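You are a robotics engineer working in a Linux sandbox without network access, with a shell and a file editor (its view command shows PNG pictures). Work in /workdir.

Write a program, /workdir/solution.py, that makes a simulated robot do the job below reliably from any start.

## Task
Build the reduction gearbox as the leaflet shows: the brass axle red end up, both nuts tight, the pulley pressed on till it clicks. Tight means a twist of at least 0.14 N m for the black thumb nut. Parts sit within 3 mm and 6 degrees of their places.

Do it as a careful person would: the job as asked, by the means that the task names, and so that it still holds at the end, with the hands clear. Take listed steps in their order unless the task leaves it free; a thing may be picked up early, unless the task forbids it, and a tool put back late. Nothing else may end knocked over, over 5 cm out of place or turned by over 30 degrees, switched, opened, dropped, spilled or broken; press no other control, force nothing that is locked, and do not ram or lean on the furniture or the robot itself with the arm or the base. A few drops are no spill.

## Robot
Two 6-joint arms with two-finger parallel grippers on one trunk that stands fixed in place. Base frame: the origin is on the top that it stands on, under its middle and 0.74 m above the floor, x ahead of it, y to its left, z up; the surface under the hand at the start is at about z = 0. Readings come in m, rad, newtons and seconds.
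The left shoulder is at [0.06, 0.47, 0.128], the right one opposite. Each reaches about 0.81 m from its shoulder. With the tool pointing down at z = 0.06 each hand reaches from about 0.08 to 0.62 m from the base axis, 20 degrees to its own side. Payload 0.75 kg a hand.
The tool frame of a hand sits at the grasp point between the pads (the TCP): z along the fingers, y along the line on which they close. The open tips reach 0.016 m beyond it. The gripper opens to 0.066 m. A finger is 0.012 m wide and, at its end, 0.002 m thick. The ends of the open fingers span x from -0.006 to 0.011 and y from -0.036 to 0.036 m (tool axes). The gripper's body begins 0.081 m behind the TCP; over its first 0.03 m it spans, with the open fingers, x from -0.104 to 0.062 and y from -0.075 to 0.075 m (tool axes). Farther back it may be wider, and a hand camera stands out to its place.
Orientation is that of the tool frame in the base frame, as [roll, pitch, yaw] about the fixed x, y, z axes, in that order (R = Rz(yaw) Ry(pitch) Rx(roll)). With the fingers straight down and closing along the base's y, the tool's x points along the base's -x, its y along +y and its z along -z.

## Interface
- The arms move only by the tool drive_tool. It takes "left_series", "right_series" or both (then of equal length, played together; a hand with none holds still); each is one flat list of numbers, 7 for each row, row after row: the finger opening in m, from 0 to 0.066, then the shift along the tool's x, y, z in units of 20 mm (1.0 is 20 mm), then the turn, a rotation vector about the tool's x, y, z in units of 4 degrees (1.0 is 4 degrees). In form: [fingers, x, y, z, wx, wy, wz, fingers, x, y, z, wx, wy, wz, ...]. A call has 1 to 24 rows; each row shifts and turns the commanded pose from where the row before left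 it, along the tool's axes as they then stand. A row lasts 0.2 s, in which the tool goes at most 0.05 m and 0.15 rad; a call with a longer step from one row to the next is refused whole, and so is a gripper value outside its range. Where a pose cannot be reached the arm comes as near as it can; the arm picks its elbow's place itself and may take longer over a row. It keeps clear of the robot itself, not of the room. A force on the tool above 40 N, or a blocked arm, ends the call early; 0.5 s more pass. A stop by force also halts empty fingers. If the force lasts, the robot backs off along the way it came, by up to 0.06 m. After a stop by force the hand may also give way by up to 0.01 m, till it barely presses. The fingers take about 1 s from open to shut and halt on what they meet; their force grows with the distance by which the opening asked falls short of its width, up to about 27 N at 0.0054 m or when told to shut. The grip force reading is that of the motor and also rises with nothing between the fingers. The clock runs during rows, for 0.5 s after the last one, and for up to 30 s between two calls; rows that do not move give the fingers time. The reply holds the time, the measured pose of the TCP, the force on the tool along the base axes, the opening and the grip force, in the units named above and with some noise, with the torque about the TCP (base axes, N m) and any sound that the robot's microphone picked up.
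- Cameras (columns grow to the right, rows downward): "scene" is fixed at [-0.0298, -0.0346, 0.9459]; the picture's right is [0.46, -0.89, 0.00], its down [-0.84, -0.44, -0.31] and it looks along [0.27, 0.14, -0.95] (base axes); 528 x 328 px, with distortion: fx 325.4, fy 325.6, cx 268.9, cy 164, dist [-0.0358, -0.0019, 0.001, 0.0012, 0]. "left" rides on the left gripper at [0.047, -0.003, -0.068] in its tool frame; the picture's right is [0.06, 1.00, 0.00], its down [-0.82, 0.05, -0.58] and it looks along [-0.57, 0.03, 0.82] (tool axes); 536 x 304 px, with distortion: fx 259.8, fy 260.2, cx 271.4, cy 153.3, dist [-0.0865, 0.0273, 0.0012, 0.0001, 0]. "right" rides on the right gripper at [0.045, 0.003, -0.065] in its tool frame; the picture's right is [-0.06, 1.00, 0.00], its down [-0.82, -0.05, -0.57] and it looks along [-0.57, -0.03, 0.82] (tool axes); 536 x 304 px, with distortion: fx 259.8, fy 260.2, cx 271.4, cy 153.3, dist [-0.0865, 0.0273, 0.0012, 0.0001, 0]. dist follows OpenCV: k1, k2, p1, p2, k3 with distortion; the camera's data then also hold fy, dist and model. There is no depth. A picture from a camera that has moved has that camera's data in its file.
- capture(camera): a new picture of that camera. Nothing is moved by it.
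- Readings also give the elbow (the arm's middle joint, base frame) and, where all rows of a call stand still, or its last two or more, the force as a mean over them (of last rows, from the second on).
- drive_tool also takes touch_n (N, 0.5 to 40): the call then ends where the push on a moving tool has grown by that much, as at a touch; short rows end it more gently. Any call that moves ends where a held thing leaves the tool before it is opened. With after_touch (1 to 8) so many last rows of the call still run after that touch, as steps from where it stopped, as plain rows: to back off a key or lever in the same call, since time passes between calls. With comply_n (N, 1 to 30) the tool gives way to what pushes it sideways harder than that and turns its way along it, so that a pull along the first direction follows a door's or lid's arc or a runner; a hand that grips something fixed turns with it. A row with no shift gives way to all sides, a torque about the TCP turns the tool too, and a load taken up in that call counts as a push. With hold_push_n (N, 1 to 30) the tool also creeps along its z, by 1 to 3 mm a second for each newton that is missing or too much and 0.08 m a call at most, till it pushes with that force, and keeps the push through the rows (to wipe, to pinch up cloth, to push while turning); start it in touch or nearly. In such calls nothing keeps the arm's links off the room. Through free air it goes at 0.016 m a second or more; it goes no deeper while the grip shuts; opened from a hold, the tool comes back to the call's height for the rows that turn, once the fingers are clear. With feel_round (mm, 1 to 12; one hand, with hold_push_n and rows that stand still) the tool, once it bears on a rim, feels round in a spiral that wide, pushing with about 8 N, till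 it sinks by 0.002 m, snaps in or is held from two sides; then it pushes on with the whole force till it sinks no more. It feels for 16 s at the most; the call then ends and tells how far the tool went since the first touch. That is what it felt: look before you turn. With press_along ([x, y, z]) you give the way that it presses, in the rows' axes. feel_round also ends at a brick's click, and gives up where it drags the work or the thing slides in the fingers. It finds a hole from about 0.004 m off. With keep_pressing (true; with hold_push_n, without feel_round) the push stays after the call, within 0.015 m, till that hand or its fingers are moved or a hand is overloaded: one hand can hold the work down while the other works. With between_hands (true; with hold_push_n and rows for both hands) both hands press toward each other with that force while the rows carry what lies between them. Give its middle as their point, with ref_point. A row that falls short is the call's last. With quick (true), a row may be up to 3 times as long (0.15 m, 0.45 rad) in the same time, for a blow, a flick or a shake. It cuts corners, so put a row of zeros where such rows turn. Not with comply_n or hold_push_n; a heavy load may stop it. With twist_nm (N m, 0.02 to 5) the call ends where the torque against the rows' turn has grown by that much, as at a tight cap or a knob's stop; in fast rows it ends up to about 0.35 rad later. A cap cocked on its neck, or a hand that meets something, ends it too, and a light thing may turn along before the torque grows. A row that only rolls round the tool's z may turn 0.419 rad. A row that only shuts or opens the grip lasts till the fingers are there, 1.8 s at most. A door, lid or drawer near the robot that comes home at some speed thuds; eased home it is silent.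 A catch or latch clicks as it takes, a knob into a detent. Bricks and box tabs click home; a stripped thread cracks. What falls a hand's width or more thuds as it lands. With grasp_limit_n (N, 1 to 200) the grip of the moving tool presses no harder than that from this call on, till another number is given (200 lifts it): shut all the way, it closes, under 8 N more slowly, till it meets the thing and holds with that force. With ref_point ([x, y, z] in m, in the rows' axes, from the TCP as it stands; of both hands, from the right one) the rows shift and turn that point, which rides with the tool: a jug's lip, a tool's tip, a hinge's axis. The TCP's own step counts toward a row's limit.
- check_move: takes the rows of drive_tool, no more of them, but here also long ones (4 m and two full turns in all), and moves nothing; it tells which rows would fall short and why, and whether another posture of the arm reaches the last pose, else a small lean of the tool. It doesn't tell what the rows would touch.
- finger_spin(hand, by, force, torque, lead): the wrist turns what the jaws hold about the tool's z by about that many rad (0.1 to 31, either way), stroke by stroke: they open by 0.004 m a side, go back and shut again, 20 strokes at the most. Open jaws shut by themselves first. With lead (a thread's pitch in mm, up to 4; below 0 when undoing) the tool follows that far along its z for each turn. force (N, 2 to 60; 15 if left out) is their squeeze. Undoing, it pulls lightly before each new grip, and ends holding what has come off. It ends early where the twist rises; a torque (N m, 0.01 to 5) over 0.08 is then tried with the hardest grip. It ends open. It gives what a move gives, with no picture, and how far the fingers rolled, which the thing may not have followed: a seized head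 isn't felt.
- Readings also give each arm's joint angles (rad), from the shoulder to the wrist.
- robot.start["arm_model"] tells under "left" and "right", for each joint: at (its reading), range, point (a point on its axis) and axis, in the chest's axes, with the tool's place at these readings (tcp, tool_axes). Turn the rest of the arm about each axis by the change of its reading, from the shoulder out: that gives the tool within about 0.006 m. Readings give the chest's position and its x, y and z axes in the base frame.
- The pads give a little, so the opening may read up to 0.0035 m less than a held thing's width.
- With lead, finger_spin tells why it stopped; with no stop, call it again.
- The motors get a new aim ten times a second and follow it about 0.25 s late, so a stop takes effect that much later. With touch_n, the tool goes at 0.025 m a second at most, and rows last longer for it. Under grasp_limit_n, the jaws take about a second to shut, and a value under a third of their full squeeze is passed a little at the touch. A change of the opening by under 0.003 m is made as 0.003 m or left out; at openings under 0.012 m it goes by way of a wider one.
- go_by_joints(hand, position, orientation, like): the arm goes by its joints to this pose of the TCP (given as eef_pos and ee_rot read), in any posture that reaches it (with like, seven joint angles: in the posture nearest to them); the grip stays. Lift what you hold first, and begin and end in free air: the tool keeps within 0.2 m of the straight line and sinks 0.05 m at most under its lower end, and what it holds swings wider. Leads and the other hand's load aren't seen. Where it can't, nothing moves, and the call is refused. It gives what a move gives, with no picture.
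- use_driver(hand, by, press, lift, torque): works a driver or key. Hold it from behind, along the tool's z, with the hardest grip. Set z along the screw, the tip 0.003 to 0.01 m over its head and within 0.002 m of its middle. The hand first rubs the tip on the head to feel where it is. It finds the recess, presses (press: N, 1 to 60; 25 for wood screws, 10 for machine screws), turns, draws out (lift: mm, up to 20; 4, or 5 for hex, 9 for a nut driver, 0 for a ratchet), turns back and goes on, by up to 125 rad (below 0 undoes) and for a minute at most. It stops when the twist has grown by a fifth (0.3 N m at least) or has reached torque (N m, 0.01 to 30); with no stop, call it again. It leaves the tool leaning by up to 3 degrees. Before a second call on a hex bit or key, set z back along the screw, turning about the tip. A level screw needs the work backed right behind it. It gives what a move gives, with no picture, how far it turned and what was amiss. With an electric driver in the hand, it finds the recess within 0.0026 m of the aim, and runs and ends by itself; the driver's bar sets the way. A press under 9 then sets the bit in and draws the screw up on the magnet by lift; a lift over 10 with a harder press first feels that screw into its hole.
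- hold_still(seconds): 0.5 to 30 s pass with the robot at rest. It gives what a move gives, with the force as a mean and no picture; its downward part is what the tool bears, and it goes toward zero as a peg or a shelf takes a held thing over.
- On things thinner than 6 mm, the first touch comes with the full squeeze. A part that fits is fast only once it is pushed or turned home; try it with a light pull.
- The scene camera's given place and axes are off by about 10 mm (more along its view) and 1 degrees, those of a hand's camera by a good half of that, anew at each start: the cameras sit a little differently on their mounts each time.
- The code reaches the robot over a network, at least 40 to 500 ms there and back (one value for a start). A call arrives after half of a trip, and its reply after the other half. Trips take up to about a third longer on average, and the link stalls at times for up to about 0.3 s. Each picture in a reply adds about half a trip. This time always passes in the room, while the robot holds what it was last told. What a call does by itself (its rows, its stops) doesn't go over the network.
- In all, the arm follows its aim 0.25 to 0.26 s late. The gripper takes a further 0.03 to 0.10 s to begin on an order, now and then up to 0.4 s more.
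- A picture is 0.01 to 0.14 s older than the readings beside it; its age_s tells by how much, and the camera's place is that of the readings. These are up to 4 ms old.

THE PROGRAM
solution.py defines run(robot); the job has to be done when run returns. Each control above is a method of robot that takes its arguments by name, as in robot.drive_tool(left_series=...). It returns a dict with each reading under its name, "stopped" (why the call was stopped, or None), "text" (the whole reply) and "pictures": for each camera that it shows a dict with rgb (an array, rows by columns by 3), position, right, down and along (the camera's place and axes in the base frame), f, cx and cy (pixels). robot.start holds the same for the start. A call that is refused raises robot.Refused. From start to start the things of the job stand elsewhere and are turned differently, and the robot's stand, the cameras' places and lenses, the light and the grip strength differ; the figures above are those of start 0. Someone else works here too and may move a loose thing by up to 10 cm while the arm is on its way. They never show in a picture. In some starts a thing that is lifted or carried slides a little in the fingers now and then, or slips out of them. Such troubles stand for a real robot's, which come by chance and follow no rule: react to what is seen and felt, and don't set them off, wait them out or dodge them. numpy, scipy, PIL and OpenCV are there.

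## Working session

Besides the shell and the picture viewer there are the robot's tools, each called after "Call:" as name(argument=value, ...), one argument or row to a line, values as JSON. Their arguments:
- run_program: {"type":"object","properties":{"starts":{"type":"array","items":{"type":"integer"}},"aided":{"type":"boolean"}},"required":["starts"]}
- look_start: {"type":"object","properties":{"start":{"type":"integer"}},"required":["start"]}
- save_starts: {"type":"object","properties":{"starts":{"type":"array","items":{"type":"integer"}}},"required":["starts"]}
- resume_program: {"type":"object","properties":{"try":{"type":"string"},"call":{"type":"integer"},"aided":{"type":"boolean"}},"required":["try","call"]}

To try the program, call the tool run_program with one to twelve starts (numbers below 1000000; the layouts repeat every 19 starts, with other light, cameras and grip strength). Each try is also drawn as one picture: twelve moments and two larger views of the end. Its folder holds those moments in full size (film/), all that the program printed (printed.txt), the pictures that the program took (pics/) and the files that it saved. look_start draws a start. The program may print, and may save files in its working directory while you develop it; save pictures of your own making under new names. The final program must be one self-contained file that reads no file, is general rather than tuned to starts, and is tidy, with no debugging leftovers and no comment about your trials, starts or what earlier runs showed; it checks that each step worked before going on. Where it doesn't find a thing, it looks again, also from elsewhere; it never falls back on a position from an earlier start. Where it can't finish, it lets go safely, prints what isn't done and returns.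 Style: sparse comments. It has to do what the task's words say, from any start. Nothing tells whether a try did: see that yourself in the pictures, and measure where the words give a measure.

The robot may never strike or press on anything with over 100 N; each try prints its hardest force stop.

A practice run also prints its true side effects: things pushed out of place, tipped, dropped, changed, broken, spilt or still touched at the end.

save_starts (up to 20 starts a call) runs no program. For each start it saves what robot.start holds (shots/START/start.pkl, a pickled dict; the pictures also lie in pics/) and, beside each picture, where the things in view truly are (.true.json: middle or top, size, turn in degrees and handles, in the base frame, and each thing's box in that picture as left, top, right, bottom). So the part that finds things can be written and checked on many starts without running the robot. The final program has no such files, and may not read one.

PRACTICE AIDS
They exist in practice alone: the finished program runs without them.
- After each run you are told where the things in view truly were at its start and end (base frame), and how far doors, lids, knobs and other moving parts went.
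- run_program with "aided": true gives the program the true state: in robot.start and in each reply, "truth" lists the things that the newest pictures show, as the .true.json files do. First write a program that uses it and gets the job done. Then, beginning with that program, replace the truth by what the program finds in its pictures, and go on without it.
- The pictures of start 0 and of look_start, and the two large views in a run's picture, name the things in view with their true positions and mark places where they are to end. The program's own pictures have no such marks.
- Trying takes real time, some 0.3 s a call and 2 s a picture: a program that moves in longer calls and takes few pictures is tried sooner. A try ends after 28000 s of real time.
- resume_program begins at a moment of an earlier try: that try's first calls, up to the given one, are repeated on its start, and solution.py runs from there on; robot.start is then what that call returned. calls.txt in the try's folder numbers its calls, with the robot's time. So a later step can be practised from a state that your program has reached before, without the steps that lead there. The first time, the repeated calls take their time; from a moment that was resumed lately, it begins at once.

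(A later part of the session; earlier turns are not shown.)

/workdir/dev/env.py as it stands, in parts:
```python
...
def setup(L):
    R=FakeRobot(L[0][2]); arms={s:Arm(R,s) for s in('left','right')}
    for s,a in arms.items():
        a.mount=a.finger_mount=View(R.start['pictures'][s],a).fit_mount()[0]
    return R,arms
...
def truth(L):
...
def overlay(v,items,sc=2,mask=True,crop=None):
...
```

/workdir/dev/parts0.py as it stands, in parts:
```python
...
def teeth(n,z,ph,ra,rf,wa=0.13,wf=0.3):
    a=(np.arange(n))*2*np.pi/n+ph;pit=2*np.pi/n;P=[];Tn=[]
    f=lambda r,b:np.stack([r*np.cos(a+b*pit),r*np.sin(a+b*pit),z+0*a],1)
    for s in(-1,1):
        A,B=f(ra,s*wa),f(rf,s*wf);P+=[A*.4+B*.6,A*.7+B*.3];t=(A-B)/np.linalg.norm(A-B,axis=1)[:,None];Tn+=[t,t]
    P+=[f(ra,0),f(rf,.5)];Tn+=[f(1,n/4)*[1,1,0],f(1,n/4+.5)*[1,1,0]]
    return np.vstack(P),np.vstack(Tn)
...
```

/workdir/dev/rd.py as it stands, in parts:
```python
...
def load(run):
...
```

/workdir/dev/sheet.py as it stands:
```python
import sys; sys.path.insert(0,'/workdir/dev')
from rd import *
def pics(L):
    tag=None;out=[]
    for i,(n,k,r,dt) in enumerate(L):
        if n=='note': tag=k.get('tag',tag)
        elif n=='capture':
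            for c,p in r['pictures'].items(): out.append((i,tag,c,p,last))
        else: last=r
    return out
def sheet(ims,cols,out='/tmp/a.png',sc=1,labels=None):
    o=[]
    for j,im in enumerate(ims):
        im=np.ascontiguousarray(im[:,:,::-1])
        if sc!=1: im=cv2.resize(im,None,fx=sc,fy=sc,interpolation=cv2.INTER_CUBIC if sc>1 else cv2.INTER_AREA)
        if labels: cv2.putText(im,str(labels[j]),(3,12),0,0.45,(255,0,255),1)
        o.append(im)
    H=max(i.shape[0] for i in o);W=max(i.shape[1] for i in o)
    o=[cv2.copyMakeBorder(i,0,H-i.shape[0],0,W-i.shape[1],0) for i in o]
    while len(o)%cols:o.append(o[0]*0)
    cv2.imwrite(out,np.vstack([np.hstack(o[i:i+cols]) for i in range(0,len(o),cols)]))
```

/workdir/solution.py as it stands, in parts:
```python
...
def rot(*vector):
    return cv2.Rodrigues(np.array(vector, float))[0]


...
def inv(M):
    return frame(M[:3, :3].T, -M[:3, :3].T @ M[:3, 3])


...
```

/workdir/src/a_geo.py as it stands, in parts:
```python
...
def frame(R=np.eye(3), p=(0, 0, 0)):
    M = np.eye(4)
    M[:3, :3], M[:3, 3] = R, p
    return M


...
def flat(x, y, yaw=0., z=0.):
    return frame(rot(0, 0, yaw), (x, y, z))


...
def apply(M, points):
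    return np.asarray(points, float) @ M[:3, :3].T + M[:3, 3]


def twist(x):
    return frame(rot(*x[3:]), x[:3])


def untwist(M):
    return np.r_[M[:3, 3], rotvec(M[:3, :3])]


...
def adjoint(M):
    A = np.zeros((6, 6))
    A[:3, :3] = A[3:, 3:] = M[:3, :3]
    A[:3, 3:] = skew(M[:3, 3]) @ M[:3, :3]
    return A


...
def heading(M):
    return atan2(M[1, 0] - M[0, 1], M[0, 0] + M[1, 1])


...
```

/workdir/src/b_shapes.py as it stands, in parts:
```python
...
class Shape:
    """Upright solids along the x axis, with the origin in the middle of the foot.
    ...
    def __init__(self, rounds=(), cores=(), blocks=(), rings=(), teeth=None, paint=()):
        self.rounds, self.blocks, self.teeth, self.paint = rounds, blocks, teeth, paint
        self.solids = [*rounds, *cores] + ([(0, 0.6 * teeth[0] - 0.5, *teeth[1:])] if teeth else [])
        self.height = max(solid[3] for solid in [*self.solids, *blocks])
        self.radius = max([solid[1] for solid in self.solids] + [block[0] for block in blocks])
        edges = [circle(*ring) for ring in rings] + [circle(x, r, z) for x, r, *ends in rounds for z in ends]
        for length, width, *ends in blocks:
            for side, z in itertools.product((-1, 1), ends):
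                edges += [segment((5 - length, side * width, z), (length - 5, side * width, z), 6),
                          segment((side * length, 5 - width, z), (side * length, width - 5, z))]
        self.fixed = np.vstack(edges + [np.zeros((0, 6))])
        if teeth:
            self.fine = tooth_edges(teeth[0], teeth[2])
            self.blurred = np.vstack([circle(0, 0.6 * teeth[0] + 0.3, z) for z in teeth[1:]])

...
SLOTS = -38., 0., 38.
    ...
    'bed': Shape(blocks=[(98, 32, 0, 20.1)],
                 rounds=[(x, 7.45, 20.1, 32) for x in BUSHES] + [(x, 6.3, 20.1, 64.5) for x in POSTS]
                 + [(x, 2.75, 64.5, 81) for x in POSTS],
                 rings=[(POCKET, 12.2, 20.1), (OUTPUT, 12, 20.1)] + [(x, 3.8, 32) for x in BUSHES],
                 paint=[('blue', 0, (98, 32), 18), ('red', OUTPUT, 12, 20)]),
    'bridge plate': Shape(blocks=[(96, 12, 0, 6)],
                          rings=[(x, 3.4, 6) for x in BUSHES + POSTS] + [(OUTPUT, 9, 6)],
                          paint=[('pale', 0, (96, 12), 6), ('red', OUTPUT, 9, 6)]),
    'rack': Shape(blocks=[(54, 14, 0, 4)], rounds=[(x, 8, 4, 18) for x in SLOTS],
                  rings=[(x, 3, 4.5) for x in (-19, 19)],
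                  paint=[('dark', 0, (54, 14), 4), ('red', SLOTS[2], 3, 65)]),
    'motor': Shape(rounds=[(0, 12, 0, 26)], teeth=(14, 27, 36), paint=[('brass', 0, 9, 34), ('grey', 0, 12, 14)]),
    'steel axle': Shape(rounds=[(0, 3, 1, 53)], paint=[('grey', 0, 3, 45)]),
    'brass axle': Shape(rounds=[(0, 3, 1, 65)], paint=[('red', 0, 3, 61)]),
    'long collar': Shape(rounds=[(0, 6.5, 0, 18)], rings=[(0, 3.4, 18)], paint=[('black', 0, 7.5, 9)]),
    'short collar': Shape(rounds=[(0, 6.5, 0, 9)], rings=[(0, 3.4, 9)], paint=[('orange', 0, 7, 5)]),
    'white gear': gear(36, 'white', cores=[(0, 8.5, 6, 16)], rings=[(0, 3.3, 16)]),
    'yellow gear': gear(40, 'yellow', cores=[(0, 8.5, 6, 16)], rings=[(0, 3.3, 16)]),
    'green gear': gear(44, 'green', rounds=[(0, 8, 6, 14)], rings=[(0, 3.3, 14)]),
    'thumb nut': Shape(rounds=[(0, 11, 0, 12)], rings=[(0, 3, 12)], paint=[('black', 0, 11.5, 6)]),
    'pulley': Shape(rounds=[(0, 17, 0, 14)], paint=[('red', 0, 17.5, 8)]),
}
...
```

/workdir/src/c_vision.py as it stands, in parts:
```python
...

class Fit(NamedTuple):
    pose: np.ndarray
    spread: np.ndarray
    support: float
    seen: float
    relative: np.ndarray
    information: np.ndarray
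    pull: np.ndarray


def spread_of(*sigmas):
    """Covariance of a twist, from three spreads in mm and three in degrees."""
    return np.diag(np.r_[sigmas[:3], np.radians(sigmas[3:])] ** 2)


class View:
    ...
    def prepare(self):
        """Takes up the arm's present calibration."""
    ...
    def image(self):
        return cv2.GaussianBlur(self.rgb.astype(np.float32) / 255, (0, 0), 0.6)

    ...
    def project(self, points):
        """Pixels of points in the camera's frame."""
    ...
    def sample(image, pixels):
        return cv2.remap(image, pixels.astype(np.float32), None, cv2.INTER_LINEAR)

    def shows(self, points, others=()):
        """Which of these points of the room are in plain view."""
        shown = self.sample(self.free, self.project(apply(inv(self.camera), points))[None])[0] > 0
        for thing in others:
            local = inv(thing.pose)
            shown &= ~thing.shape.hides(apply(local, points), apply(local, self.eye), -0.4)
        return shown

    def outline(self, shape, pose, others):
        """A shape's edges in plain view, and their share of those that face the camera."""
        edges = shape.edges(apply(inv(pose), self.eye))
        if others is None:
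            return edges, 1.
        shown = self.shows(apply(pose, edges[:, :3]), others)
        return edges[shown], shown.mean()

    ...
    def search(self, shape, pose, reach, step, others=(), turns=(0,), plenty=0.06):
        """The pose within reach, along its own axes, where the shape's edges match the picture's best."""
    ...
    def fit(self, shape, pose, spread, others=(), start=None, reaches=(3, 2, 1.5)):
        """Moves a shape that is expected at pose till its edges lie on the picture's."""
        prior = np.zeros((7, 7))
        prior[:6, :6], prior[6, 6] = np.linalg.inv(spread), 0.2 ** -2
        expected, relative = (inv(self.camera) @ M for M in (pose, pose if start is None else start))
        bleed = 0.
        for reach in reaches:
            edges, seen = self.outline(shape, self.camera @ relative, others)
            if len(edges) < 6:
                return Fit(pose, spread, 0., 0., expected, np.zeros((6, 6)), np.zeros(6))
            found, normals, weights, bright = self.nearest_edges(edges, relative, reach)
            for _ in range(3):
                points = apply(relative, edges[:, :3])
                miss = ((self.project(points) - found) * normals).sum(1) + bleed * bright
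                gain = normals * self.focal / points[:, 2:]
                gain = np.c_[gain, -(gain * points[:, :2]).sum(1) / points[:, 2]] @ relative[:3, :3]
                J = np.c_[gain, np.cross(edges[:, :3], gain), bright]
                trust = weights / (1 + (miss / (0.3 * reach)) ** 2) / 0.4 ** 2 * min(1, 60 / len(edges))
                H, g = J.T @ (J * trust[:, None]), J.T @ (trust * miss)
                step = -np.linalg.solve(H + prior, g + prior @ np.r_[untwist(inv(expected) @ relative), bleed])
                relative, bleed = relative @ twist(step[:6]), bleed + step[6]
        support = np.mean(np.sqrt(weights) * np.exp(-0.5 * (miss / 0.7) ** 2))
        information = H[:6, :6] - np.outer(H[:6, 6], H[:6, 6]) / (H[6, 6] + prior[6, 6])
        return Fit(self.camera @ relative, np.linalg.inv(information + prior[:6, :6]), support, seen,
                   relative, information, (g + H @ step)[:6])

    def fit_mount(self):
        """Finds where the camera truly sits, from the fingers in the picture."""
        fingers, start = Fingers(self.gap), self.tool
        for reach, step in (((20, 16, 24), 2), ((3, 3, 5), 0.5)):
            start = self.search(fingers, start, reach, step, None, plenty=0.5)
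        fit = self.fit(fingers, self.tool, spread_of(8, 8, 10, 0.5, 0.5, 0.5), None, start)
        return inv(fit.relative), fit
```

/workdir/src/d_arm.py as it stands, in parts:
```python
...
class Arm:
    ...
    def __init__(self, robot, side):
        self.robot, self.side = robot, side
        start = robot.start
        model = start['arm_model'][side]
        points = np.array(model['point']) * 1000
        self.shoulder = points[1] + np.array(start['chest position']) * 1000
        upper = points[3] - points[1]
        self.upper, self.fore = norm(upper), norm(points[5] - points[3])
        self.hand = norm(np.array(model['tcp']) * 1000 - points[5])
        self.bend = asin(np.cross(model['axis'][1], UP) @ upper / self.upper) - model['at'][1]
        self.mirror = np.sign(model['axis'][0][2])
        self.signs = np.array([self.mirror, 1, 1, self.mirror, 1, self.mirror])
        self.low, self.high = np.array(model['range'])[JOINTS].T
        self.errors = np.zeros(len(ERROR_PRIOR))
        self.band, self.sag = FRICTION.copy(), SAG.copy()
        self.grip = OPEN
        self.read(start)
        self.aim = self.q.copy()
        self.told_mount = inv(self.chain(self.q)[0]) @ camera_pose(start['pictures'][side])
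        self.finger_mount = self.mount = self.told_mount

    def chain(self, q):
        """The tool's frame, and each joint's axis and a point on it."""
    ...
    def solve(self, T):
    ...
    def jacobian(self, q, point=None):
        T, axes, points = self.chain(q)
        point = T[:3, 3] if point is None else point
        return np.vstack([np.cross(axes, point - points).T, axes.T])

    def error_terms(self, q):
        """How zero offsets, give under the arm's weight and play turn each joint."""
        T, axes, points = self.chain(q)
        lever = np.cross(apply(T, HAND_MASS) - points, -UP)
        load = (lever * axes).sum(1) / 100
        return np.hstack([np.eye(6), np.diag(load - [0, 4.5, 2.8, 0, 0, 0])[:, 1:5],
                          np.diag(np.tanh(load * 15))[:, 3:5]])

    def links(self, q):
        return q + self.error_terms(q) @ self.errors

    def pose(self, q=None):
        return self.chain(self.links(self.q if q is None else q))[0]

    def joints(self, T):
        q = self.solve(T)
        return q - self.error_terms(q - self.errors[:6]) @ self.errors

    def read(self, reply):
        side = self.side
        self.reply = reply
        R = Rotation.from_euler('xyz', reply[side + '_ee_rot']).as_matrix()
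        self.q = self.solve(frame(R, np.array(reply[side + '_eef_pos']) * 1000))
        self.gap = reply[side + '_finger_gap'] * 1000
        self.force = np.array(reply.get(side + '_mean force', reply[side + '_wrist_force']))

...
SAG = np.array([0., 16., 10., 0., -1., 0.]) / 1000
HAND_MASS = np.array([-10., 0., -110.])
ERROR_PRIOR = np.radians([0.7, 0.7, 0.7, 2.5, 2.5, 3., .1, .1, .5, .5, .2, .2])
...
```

```bash
cd /workdir; python - <<'EOF'
s=open('src/c_vision.py').read()
s=s.replace("""        return Fit(self.camera @ relative, np.linalg.inv(information + prior[:6, :6]), support, seen,
                   relative, information, (g + H @ step)[:6])""","""        pull = -np.linalg.solve(information + 0.01 * prior[:6, :6], (g + H @ step)[:6])
        return Fit(self.camera @ relative, np.linalg.inv(information + prior[:6, :6]), support, seen,
                   relative, information, pull)""")
s=s.replace("""class Fit(NamedTuple):
""",'''class Fit(NamedTuple):
    """A shape found in a picture. The last three tell what the picture alone says, in the camera's frame."""
''')
s=s.replace("""        return inv(fit.relative), fit
""","""        return inv(fit.relative), fit
""")
open('src/c_vision.py','w').write(s)
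s=open('src/b_shapes.py').read()
s=s.replace("        self.radius = max(","        self.round = not blocks\n        self.radius = max(")
open('src/b_shapes.py','w').write(s)
s=open('src/d_arm.py').read()
s=s.replace("        self.finger_mount = self.mount = self.told_mount\n","        self.finger_mount = self.mount = self.told_mount\n        self.mount_spread = spread_of(0.3, 0.3, 0.5, 0.25, 0.25, 0.25)\n")
s=s.replace("    def links(self, q):",'''    def wobble(self, q):
        """Covariance of the hand's twist in the room that no calibration explains."""
        J, A = self.jacobian(q, np.zeros(3)), adjoint(self.chain(q)[0])
        return J @ np.diag(JOINT_WOBBLE ** 2) @ J.T + A @ spread_of(.25, .25, .25, .05, .05, .05) @ A.T

    def links(self, q):''')
s=s.replace("HAND_MASS =","JOINT_WOBBLE = np.radians([0.07, 0.07, 0.07, 0.2, 0.15, 0.15])\nHAND_MASS =",1)
open('src/d_arm.py','w').write(s)
EOF
cat > src/e_calib.py <<'EOF'


# ---------------------------------------------------------------- calibration

def calibrate(sightings, rounds=6):
    """Least squares for the arms' errors and the things' places, from (view, thing, fit) triples."""
    views, things = (list(dict.fromkeys(s[k] for s in sightings)) for k in (0, 1))
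    arms = list(dict.fromkeys(view.arm for view in views))
    index, total, n = {}, 0, len(ERROR_PRIOR)
    for items, size in ((arms, n + 6), (views, 6), (things, 3)):
        for item in items:
            index[item], total = np.arange(total, total + size), total + size
    wobbles = {view: np.zeros(6) for view in views}
    floor = spread_of(0.2, 0.2, 0.4, 0.5, 0.5, 0.1)
    for turn in range(rounds):
        H, g = np.eye(total) * 1e-6, np.zeros(total)

        def add(columns, J, weight, miss):
            H[np.ix_(columns, columns)] += J.T @ weight @ J
            g[columns] += J.T @ weight @ miss

        for arm in arms:
            add(index[arm][:n], np.eye(n), np.diag(ERROR_PRIOR ** -2), arm.errors)
            add(index[arm][n:], np.eye(6), np.linalg.inv(arm.mount_spread), untwist(arm.mount @ inv(arm.finger_mount)))
        for view in views:
            weight, miss = np.linalg.inv(view.arm.wobble(view.q)), wobbles[view]
            add(index[view], np.eye(6), weight / (1 + miss @ weight @ miss / 30), miss)
        for view, thing, fit in sightings:
            arm = view.arm
            tool = arm.pose(view.q)
            camera = twist(wobbles[view]) @ tool @ arm.mount
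            pose, weight = thing.pose, np.linalg.solve(np.eye(6) + fit.information @ floor, fit.information)
            if thing.shape.round:
                pose = frame(rot(0, 0, heading(camera @ fit.relative)), pose[:3, 3])
                weight = weight - np.outer(weight[5], weight[5]) / (weight[5, 5] + 1e-6)
            miss = untwist(inv(camera @ fit.relative) @ pose) - fit.pull
            by_camera = np.hstack([arm.jacobian(arm.links(view.q), np.zeros(3)) @ arm.error_terms(view.q),
                                   adjoint(tool), np.eye(6)])
            by_thing = adjoint(inv(pose) @ thing.pose)[:, [0, 1, 5]]
            tolerance = 20 * 10 ** max(0, 3 - turn)
            add(np.r_[index[arm], index[view], index[thing]], np.hstack([-adjoint(inv(pose)) @ by_camera, by_thing]),
                weight / (1 + miss @ weight @ miss / tolerance), miss)
        step = -np.linalg.solve(H, g)
        for arm in arms:
            arm.errors = arm.errors + step[index[arm][:n]]
            arm.mount = twist(step[index[arm][n:]]) @ arm.mount
        for view in views:
            wobbles[view] += step[index[view]]
        for thing in things:
            x, y, yaw = step[index[thing]]
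            thing.pose = thing.pose @ flat(x, y, 0 if thing.shape.round else yaw)
    return wobbles
EOF
cat >> dev/env.py <<'EOF'
def sight_truth(V,T,reach,minsup=0.55,kinds=None):
    S=[]
    for v in V.values():
        v.prepare()
        for t in T:
            if t.kind in('steel axle','brass axle') or (kinds and t.kind not in kinds): continue
            d=norm(t.pose[:3,3]-v.eye);oth=[u for u in T if u is not t and norm(u.pose[:3,3]-t.pose[:3,3])<150]
            if d>420 or v.outline(t.shape,t.pose,oth)[1]<(0.9 if t.shape.round else 0.45): continue
            p=t.pose
            if reach>8: p=v.search(t.shape,p,(reach,reach,0),2,oth,np.radians([-4,0,4]))
            turns=np.arange(6)/6*2*pi/t.shape.teeth[0] if t.shape.teeth else (0,)
            p=v.search(t.shape,p,(4,4,0),0.6,oth,turns)
            A=adjoint(inv(p)@v.camera)
            sp=A@(spread_of(8,8,8,3,3,3) if reach>8 else spread_of(1.5,1.5,1.5,.4,.4,.4))@A.T+spread_of(3,3,.1,.1,.1,3)
            f=v.fit(t.shape,p,sp,oth,reaches=(8,6,4,3,2,1.5) if reach>8 else (3,2,1.5))
            if f.support>minsup: S.append((v,t,f))
    return S
def calib_truth(run,tags=None):
    L=load(run);R,arms=setup(L);V=views(L,arms,tags);T=truth(L)
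    for t in T: t.true=t.pose.copy()
    S=sight_truth(V,T,36,0.6,('bed','bridge plate'));calibrate(S)
    S=sight_truth(V,T,12,0.55);calibrate(S)
    S=sight_truth(V,T,4,0.45);w=calibrate(S)
    for v in V.values(): v.prepare();v.wob=w.get(v,np.zeros(6))
    return L,arms,V,T,S
EOF
cat > /tmp/t.py <<'EOF'
exec(open('/workdir/dev/env.py').read())
import time
for r in ['005_start1/']+[os.path.basename(r)+'/' for r in sorted(glob.glob('/workdir/runs/00[89]*'))]:
    t0=time.time();L,arms,V,T,S=calib_truth(r,('survey','bed','SC','Y','nut','P','W','M','G','rack','LC'))
    print(r,len(S),round(time.time()-t0))
    for a in arms.values(): print('  ',np.degrees(a.errors),untwist(a.mount@inv(a.finger_mount))*[1,1,1,57,57,57])
    print('  ',' '.join(f"{t.kind[:6]}:{norm((t.pose-t.true)[:2,3]):.1f}/{sum(s[1] is t for s in S)}/{np.mean([s[2].support for s in S if s[1] is t] or [0]):.2f}" for t in T if 'axle' not in t.kind))
EOF
python /tmp/t.py
```

```text
005_start1/ 245 17
   [ 0.3   0.14 -0.27 -0.66  1.28  1.89  0.12 -0.04  0.29 -0.11 -0.04  0.05] [ 0.69  0.09 -1.85 -0.05 -0.17  0.01]
   [ 0.56  0.35 -0.59 -1.94  1.58  2.77  0.    0.02  0.04  0.3   0.01  0.04] [ 0.21 -0.25 -0.18 -0.36 -0.3   0.02]
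   bed:3.3/43/0.77 motor:2.9/14/0.67 short :2.4/29/0.80 long c:2.8/23/0.84 white :2.9/13/0.76 yellow:2.6/19/0.88 green :3.3/3/0.73 bridge:0.6/36/0.86 thumb :2.2/21/0.69 thumb :3.1/22/0.78 pulley:2.4/15/0.93 rack:3.0/7/0.65
008_start0/ 49 3
   [ 1.   -0.05 -0.17 -2.88  0.04 -3.52 -0.03  0.01 -0.    0.11 -0.   -0.04] [ 0.09  0.04 -0.05  0.23 -0.22 -0.02]
   [-1.39 -0.44 -0.6   3.84  0.58 -6.92 -0.05 -0.    0.   -0.02  0.01  0.05] [ 0.02 -0.06 -0.06 -0.16 -0.06 -0.05]
   bed:3.4/6/0.85 motor:3.0/2/0.68 short :3.4/4/0.84 white :3.0/4/0.79 yellow:4.2/2/0.85 green :3.2/4/0.72 bridge:3.5/5/0.90 thumb :3.7/4/0.73 thumb :3.1/5/0.74 pulley:3.2/5/0.93 long c:3.3/4/0.78 rack:3.0/4/0.68
008_start2/ 47 3
   [ 0.87 -0.26 -0.25 -1.27  0.36  0.81 -0.06  0.   -0.    0.06 -0.01  0.04] [ 0.07  0.08 -0.01  0.24 -0.16  0.01]
   [ 0.37  0.81 -1.79 -1.54  1.44 -2.26 -0.01 -0.    0.   -0.23  0.01 -0.13] [-0.   -0.06 -0.15 -0.15  0.02 -0.02]
   bed:1.8/6/0.81 motor:0.7/2/0.69 long c:0.8/4/0.81 white :2.4/4/0.78 yellow:1.1/1/0.75 green :1.3/3/0.76 bridge:1.6/4/0.91 thumb :0.6/3/0.80 thumb :2.4/5/0.81 pulley:1.9/5/0.94 short :1.5/6/0.93 rack:1.1/4/0.69
009_start1/ 51 3
   [-0.06  0.31 -0.96 -0.38  1.75  1.59  0.09 -0.    0.   -0.07  0.   -0.07] [-0.02 -0.   -0.09  0.03  0.06  0.01]
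   [ 0.23  0.08 -0.49 -1.5   1.91  2.55 -0.    0.   -0.    0.   -0.   -0.04] [ 0.01  0.   -0.06  0.03  0.    0.02]
   bed:4.4/5/0.80 motor:4.2/3/0.63 short :3.4/7/0.83 long c:4.0/6/0.78 white :3.8/2/0.82 yellow:3.0/3/0.80 green :3.6/1/0.76 bridge:4.3/5/0.88 thumb :3.0/4/0.75 thumb :4.8/7/0.80 pulley:3.3/6/0.93 rack:3.0/2/0.67
009_start12/ 43 3
   [-0.96  0.17 -0.61  3.09  0.81  0.58  0.01 -0.    0.    0.01  0.   -0.03] [-0.05 -0.01 -0.08 -0.04  0.12  0.  ]
   [ 0.1   0.2  -0.8  -0.6   1.26  2.08 -0.04 -0.01 -0.   -0.   -0.   -0.01] [-0.05 -0.01 -0.09 -0.02  0.13  0.01]
   bed:2.3/3/0.84 motor:3.0/3/0.77 short :2.8/2/0.93 long c:2.2/4/0.87 white :1.8/2/0.77 yellow:1.8/4/0.80 green :3.7/1/0.72 bridge:1.7/6/0.92 thumb :1.8/5/0.80 thumb :1.5/8/0.78 pulley:1.4/2/0.93 rack:2.6/3/0.70
009_start17/ 51 4
   [ 0.3   0.25 -0.57  1.12  2.27 -1.68 -0.11 -0.01  0.01  0.17  0.02  0.  ] [-0.06  0.05 -0.09  0.15  0.16 -0.01]
   [-0.09  0.06 -0.68  1.96 -0.35  0.82  0.   -0.01  0.   -0.11  0.   -0.1 ] [ 0.01 -0.02 -0.03 -0.07 -0.03  0.01]
   bed:3.5/5/0.84 motor:5.0/5/0.76 short :5.7/2/0.90 long c:6.6/3/0.88 white :5.0/5/0.76 yellow:6.8/4/0.75 green :6.1/5/0.74 bridge:5.8/6/0.93 thumb :7.4/3/0.79 thumb :5.6/4/0.79 pulley:3.4/4/0.96 rack:5.3/5/0.72
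009_start4/ 35 3
   [-0.01 -0.42 -0.06  0.63  0.04 -0.08 -0.02  0.01  0.    0.04  0.    0.06] [ 0.07  0.01  0.    0.01 -0.17 -0.  ]
   [-0.15  0.69 -1.25  0.91  0.09 -2.68 -0.03  0.    0.   -0.11  0.01 -0.1 ] [ 0.04  0.03 -0.11  0.03 -0.09 -0.02]
   bed:5.4/5/0.83 motor:5.6/1/0.69 white :4.8/2/0.73 yellow:5.4/2/0.86 green :5.5/4/0.80 bridge:5.3/7/0.93 thumb :4.3/3/0.79 thumb :3.3/2/0.78 pulley:5.8/4/0.96 short :5.6/2/0.92 long c:6.0/1/0.92 rack:4.2/2/0.72
009_start6/ 47 3
   [ 0.08 -0.08 -0.21 -0.31  0.68 -1.88 -0.02 -0.   -0.01 -0.01 -0.01  0.01] [-0.    0.   -0.05  0.05  0.02 -0.01]
   [-0.62 -0.38 -0.53  2.    1.56 -2.63  0.07  0.    0.   -0.06  0.01 -0.08] [ 0.01 -0.02 -0.06 -0.07 -0.01 -0.02]
   bed:2.0/4/0.81 motor:2.4/6/0.71 long c:2.1/6/0.86 white :1.8/2/0.76 yellow:2.0/1/0.83 green :2.2/3/0.75 bridge:1.7/4/0.89 thumb :1.9/3/0.78 thumb :2.3/5/0.81 pulley:1.7/7/0.95 short :1.5/4/0.90 rack:1.6/2/0.66
009_start8/ 49 3
   [-1.73 -0.32  0.05  4.25 -1.54 -0.11 -0.03  0.   -0.    0.07 -0.    0.03] [ 0.02  0.06  0.02  0.12 -0.07 -0.  ]
   [-1.22  0.54 -0.97  2.02  2.29  2.21  0.08 -0.01  0.   -0.2   0.01 -0.15] [-0.04 -0.   -0.08 -0.05  0.12  0.02]
   bed:3.4/4/0.81 motor:0.6/5/0.75 short :1.1/8/0.87 long c:2.5/2/0.86 white :2.8/3/0.71 yellow:1.1/4/0.83 green :2.2/3/0.70 bridge:1.2/5/0.90 thumb :2.0/4/0.80 thumb :1.2/3/0.78 pulley:1.4/5/0.95 rack:2.7/3/0.68
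```

```bash
cd /workdir; python - <<'EOF'
s=open('src/d_arm.py').read()
s=s.replace("        self.finger_mount = self.mount = self.told_mount\n        self.mount_spread = spread_of(0.3, 0.3, 0.5, 0.25, 0.25, 0.25)\n","        self.mount = self.told_mount\n")
s=s.replace("        self.errors = np.zeros(len(ERROR_PRIOR))\n","        self.errors, self.offset = np.zeros(len(ERROR_PRIOR)), np.eye(4)\n")
s=s.replace("self.q if q is None else q))[0]\n","self.q if q is None else q))[0] @ self.offset\n")
s=s.replace("        q = self.solve(T)\n","        q = self.solve(T @ inv(self.offset))\n")
s=s.replace("HAND_MASS =","OFFSET_PRIOR = spread_of(0.6, 0.6, 1.5, 0.25, 0.25, 0.25)\nHAND_MASS =",1)
open('src/d_arm.py','w').write(s)
s=open('src/e_calib.py').read()
s=s.replace("np.linalg.inv(arm.mount_spread), untwist(arm.mount @ inv(arm.finger_mount)))","np.linalg.inv(OFFSET_PRIOR), untwist(arm.offset))")
s=s.replace("arm.mount = twist(step[index[arm][n:]]) @ arm.mount","arm.offset = arm.offset @ twist(step[index[arm][n:]])")
open('src/e_calib.py','w').write(s)
s=open('dev/env.py').read()
s=s.replace("a.mount=a.finger_mount=","a.mount=")
open('dev/env.py','w').write(s)
EOF
cat > /tmp/t.py <<'EOF'
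exec(open('/workdir/dev/env.py').read())
import pickle
L,arms,V,T,S=calib_truth('005_start1/',('survey','bed','SC','Y','nut','P','W','M','G','rack','LC'))
for a in arms.values(): print('  ',np.degrees(a.errors),untwist(a.offset)*[1,1,1,57,57,57])
ims=[]
for i,k in((76,'short collar'),(86,'yellow gear'),(96,'thumb nut'),(106,'pulley'),(116,'white gear'),(126,'motor'),(136,'green gear'),(253,'long collar')):
    s=min([s for s in S if s[0].idx==i and s[1].kind==k],key=lambda s:norm(s[1].pose[:3,3]-s[0].eye))
    ims.append(overlay(s[0],[(s[1].shape,s[2].pose,[])],3,False,(s[2].pose[:3,3]+[0,0,8],200)))
for i,k in((148,'rack'),(142,'rack'),(73,'bridge plate'),(250,'bed')):
    s=[s for s in S if s[0].idx==i and s[1].kind==k]
    if s: s=s[0];ims.append(overlay(s[0],[(s[1].shape,s[2].pose,[])],2,False,(s[2].pose[:3,3]+[0,60*(k[1]=='r'),8],200)))
sheet(ims,4)
EOF
python /tmp/t.py
```

```text
   [ 0.3   0.26 -0.2  -0.7   1.12  1.82  0.09 -0.01  0.02 -0.34 -0.06  0.07] [ 1.12  0.   -3.18 -0.04 -0.17  0.01]
   [ 0.59  0.37 -0.56 -1.93  1.58  2.73  0.01  0.01  0.02  0.24  0.01  0.03] [ 0.36 -0.32 -0.56 -0.36 -0.31  0.02]
```

View /tmp/a.png

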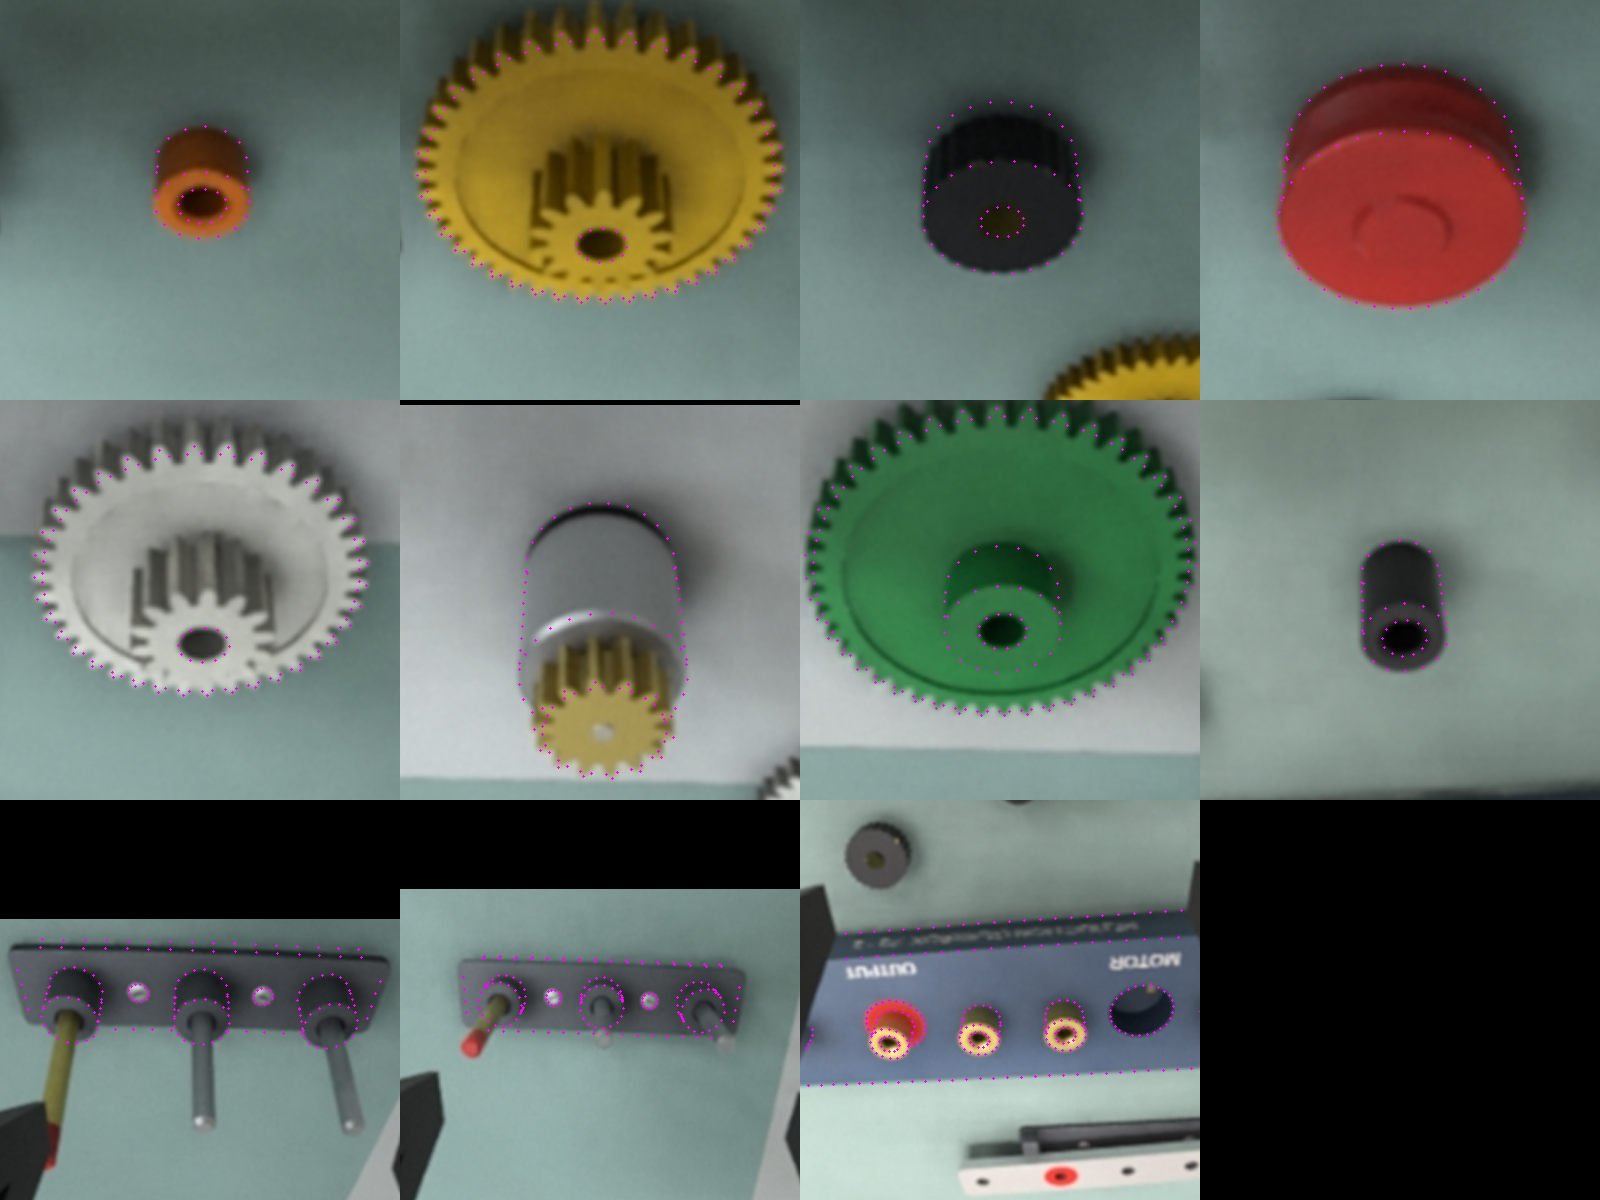

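```bash
cd /workdir; cat > /tmp/t.py <<'EOF'
exec(open('/workdir/dev/env.py').read())
D={
'bed':(lambda p:Shape(blocks=[(98,32,0,p['H'])],rounds=[(x,p['br'],p['H'],p['bh']) for x in (p['b1'],p['b2'],p['b3'])]+[(x,p['pr'],p['H'],p['ph']) for x in POSTS]+[(x,p['sr'],p['ph'],p['sh']) for x in POSTS],rings=[(p['pk'],p['pkr'],p['H']),(p['b3'],p['rr'],p['H'])]+[(x,p['hr'],p['bh']) for x in (p['b1'],p['b2'],p['b3'])]),dict(H=20.1,br=7.45,bh=32,b1=-25,b2=7.4,b3=42.2,pr=6.3,ph=64.5,sr=2.75,sh=81,pk=-55,pkr=12.2,rr=12,hr=3.8)),
'bridge plate':(lambda p:Shape(blocks=[(p['L'],p['W'],0,6)],rings=[(x,p['h'],6) for x in BUSHES]+[(x,p['h2'],6) for x in POSTS]+[(OUTPUT,p['r'],6)]),dict(L=96,W=12,h=3.4,h2=3.4,r=9)),
'rack':(lambda p:Shape(blocks=[(p['L'],p['W'],0,p['H'])],rounds=[(x,p['r'],p['H'],p['t']) for x in SLOTS]+[(x,3,p['t'],z) for x,z in zip(SLOTS,(57,57,69))],rings=[(x,p['s'],p['H']+1) for x in(-19,19)]),dict(L=56,W=13,H=4,r=7.5,t=18,s=3)),
'motor':(lambda p:Shape(rounds=[(0,p['r'],p['b'],p['t'])],teeth=(14,27,p['h'])),dict(r=12,b=0,t=26,h=36)),
'thumb nut':(lambda p:Shape(rounds=[(0,p['r'],p['b'],p['t'])],rings=[(0,p['h'],p['t'])]),dict(r=11,b=3,t=12,h=3)),
'pulley':(lambda p:Shape(rounds=[(0,p['r'],p['b'],p['t'])]),dict(r=17,b=0,t=14)),
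'short collar':(lambda p:Shape(rounds=[(0,p['r'],0,p['t'])],rings=[(0,p['h'],p['t'])]),dict(r=6.5,t=9,h=3.4)),
'long collar':(lambda p:Shape(rounds=[(0,p['r'],0,p['t'])],rings=[(0,p['h'],p['t'])]),dict(r=6.5,t=18,h=3.4)),
'white gear':(lambda p:Shape(teeth=(36,0,p['d']),cores=[(0,8.5,6,p['t'])],rings=[(0,p['h'],p['t'])]),dict(d=6,t=16,h=3.3)),
'yellow gear':(lambda p:Shape(teeth=(40,0,p['d']),cores=[(0,8.5,6,p['t'])],rings=[(0,p['h'],p['t'])]),dict(d=6,t=16,h=3.3)),
'green gear':(lambda p:Shape(teeth=(44,0,p['d']),rounds=[(0,p['r'],p['d'],p['t'])],rings=[(0,p['h'],p['t'])]),dict(d=6,t=14,h=3.3,r=8)),
}
for k in('rack','thumb nut'): SHAPES[k]=D[k][0](D[k][1])
L,arms,V,T,S=calib_truth('005_start1/',('survey','bed','SC','Y','nut','P','W','M','G','rack','LC'))
for k,(mk,p) in D.items():
    ss=sorted([s for s in S if s[1].kind==k],key=lambda s:norm(s[2].pose[:3,3]-s[0].eye))[:(30 if k=='bed' else 8)]
    def score(p):
        sh=mk(p);return np.mean([v.fit(sh,f.pose,spread_of(1,1,1,.3,.3,1),[u for u in T if u is not t and 'axle' not in u.kind and norm(u.pose[:3,3]-t.pose[:3,3])<100],reaches=(1.5,1.5)).support for v,t,f in ss])
    s0=best=score(p)
    for step in(.8,.4,.2):
        for n in p:
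            for sg in(1,-1):
                while True:
                    q=dict(p);q[n]+=sg*step;s=score(q)
                    if s>best+1e-3: best,p=s,q
                    else: break
    print(k,round(s0,2),round(best,2),{a:round(b,1) for a,b in p.items()},flush=True)
EOF
time python /tmp/t.py
```

```text
bed 0.77 0.78 {'H': 20.1, 'br': 7.5, 'bh': 32, 'b1': -25, 'b2': 7.4, 'b3': 42.2, 'pr': 6.3, 'ph': 64.9, 'sr': 2.8, 'sh': 80.2, 'pk': -55, 'pkr': 12.2, 'rr': 12, 'hr': 4.0}
bridge plate 0.82 0.83 {'L': 95.8, 'W': 11.8, 'h': 3.4, 'h2': 3.4, 'r': 8.8}
rack 0.73 0.76 {'L': 56, 'W': 13, 'H': 3.6, 'r': 7.9, 't': 17.2, 's': 3}
motor 0.67 0.71 {'r': 11.8, 'b': 0.8, 't': 27.6, 'h': 36.4}
thumb nut 0.84 0.85 {'r': 10.8, 'b': 3, 't': 11.8, 'h': 3}
pulley 0.91 0.93 {'r': 17, 'b': 1.0, 't': 14}
short collar 0.86 0.89 {'r': 6.5, 't': 8.4, 'h': 3.2}
long collar 0.86 0.87 {'r': 6.5, 't': 17.6, 'h': 3.4}
white gear 0.77 0.8 {'d': 6.6, 't': 16.6, 'h': 2.9}
yellow gear 0.85 0.86 {'d': 5.8, 't': 16, 'h': 2.9}
green gear 0.74 0.76 {'d': 6, 't': 14, 'h': 3.1, 'r': 8}
real	0m34.140s
user	0m33.729s
sys	0m0.841s
```

```bash
cd /workdir; python - <<'EOF'
s=open('src/b_shapes.py').read()
s=s.replace("blocks=[(96, 12, 0, 6)]","blocks=[(95.9, 11.9, 0, 6)]")
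s=s.replace("blocks=[(54, 14, 0, 4)], rounds=[(x, 8, 4, 18) for x in SLOTS]","blocks=[(56, 13, 0, 3.8)], rounds=[(x, 7.9, 3.8, 17.5) for x in SLOTS]").replace("(x, 3, 4.5)","(x, 3, 4.8)").replace("(54, 14), 4)","(56, 13), 4)")
s=s.replace("rounds=[(0, 12, 0, 26)], teeth=(14, 27, 36)","rounds=[(0, 11.8, 0.6, 27.5)], teeth=(14, 28, 36.2)")
s=s.replace("(0, 6.5, 0, 18)], rings=[(0, 3.4, 18)]","(0, 6.5, 0, 17.8)], rings=[(0, 3.3, 17.8)]").replace("(0, 6.5, 0, 9)], rings=[(0, 3.4, 9)]","(0, 6.5, 0, 8.7)], rings=[(0, 3.3, 8.7)]")
s=s.replace("(0, 3.3, 16)","(0, 3.1, 16)").replace("(0, 3.3, 14)","(0, 3.1, 14)")
s=s.replace("rounds=[(0, 11, 0, 12)], rings=[(0, 3, 12)]","rounds=[(0, 10.85, 3, 11.9)], rings=[(0, 3, 11.9)]").replace("(0, 17, 0, 14)","(0, 17, 0.7, 14)")
s=s.replace("(x, 3.8, 32)","(x, 3.9, 32)").replace("2.75, 64.5, 81)","2.8, 64.7, 80.5)").replace("20.1, 64.5)","20.1, 64.7)")
open('src/b_shapes.py','w').write(s)
EOF
cat > /tmp/t.py <<'EOF'
exec(open('/workdir/dev/env.py').read())
import pickle,collections
st=collections.defaultdict(list);crops=collections.defaultdict(list);cache={}
P={'bed':[('blue',(0,22,20),(-60,-22,20),(60,-22,20)),('bedred',(42.2,10,20),(42.2,-10,20),(52.2,0,20))],'bridge plate':[('pale',(-55,0,6),(-10,0,6),(65,0,6)),('bridgered',(42.2,6,6),(42.2,-6,6))],'rack':[('dark',(-19,8,4),(19,-8,4),(50,0,4)),('axlered',(38,0,66))],'motor':[('brass',(4,0,36),(-4,0,36),(0,4,36))],'thumb nut':[('nut',(7,0,12),(-7,0,12),(0,7,12))],'long collar':[('lc',(0,0,9))],'short collar':[('orange',(5,0,9),(-5,0,9),(0,5,9))],'pulley':[('red',(9,0,14),(-9,0,14),(0,9,14))],'white gear':[('white',(15,0,6),(-15,0,6),(0,15,6))],'yellow gear':[('yellow',(15,0,6),(-15,0,6),(0,15,6))],'green gear':[('green',(15,0,6),(-15,0,6),(0,15,6))]}
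for r in [os.path.basename(r)+'/' for r in sorted(glob.glob('/workdir/runs/00[89]*'))]:
    L,arms,V,T,S=calib_truth(r)
    cache[r]=({s:(a.errors,a.offset,a.mount) for s,a in arms.items()},[(t.kind,t.pose) for t in T])
    for v,t,f in S:
        lum=v.image.max(2);bg=np.median(lum[v.free>0])
        for name,*pts in P[t.kind]+[('mat',(60,0,0)),('mat',(0,60,0))]:
            p=apply(f.pose,pts);ok=v.shows(p)
            if ok.any():
                c=np.median(v.sample(v.image,v.project(apply(inv(v.camera),p[ok]))[None])[0],0)
                h=cv2.cvtColor(c[None,None],cv2.COLOR_RGB2HSV)[0,0]
                if name=='mat' and h[1]<0.1: name='table'
                st[name].append([(h[0]+60)%360-60,h[1],h[2],h[2]/bg])
        if t.kind in('white gear','motor'): crops[t.kind].append(overlay(v,[],2,False,(f.pose[:3,3]+[0,0,10],60)))
pickle.dump(cache,open('/workdir/dev/cal.pkl','wb'))
for k,a in st.items(): print(k,len(a),*[np.percentile(np.array(a)[:,j],[2,15,50,85,98]).round(2 if j else 0) for j in range(4)])
sheet(crops['white gear']+crops['motor'],13)
EOF
python /tmp/t.py
```

```text
red 39 [0. 1. 2. 3. 3.] [0.43 0.6  0.71 0.76 0.78] [0.7  0.75 0.84 0.93 0.99] [1.03 1.16 1.25 1.33 1.46]
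mat 442 [ 18. 143. 162. 172. 213.] [0.1  0.12 0.15 0.18 0.7 ] [0.37 0.5  0.62 0.73 0.82] [0.58 0.82 0.96 1.04 1.29]
white 24 [  7.  33.  51.  92. 118.] [0.01 0.02 0.04 0.09 0.09] [0.72 0.79 0.89 0.97 1.  ] [1.16 1.2  1.32 1.39 1.44]
table 172 [  2.  46. 143. 181. 237.] [0.01 0.02 0.05 0.09 0.1 ] [0.21 0.6  0.72 0.86 0.95] [0.31 0.91 1.11 1.27 1.38]
blue 39 [158. 209. 213. 217. 220.] [0.06 0.13 0.24 0.32 0.36] [0.4  0.46 0.51 0.61 0.67] [0.66 0.72 0.81 0.91 1.06]
bedred 33 [-2.  0.  2.  7. 21.] [0.3  0.55 0.63 0.67 0.73] [0.48 0.55 0.63 0.76 0.83] [0.8  0.9  0.99 1.07 1.14]
yellow 21 [42. 44. 45. 47. 48.] [0.57 0.62 0.73 0.8  0.83] [0.73 0.8  0.87 0.91 0.96] [1.15 1.23 1.3  1.38 1.41]
nut 68 [ -6.  62. 188. 219. 237.] [0.01 0.03 0.06 0.09 0.11] [0.17 0.19 0.23 0.26 0.33] [0.26 0.28 0.34 0.39 0.45]
pale 41 [ 24.  35. 150. 199. 259.] [0.01 0.02 0.03 0.06 0.07] [0.63 0.69 0.8  0.91 0.99] [1.02 1.08 1.22 1.35 1.48]
bridgered 32 [1. 1. 2. 3. 4.] [0.59 0.64 0.69 0.74 0.75] [0.63 0.67 0.79 0.85 0.91] [1.   1.08 1.18 1.27 1.37]
lc 30 [  2. 150. 187. 203. 221.] [0.03 0.04 0.1  0.17 0.33] [0.02 0.09 0.15 0.21 0.24] [0.03 0.13 0.23 0.32 0.4 ]
green 24 [127. 131. 134. 137. 138.] [0.34 0.38 0.49 0.61 0.63] [0.47 0.49 0.55 0.62 0.66] [0.78 0.8  0.88 0.96 1.03]
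dark 25 [ 47. 141. 189. 211. 229.] [0.   0.02 0.06 0.12 0.13] [0.26 0.31 0.35 0.42 0.45] [0.47 0.51 0.6  0.64 0.7 ]
brass 27 [43. 45. 49. 59. 66.] [0.05 0.22 0.44 0.5  0.51] [0.56 0.7  0.8  0.98 1.  ] [0.94 0.96 1.22 1.42 1.63]
axlered 20 [1. 2. 3. 4. 5.] [0.55 0.61 0.67 0.7  0.71] [0.47 0.5  0.61 0.69 0.84] [0.82 0.89 0.98 1.08 1.21]
orange 35 [23. 24. 26. 28. 35.] [0.45 0.51 0.6  0.66 0.71] [0.6  0.63 0.73 0.81 0.9 ] [1.02 1.08 1.16 1.26 1.32]
```

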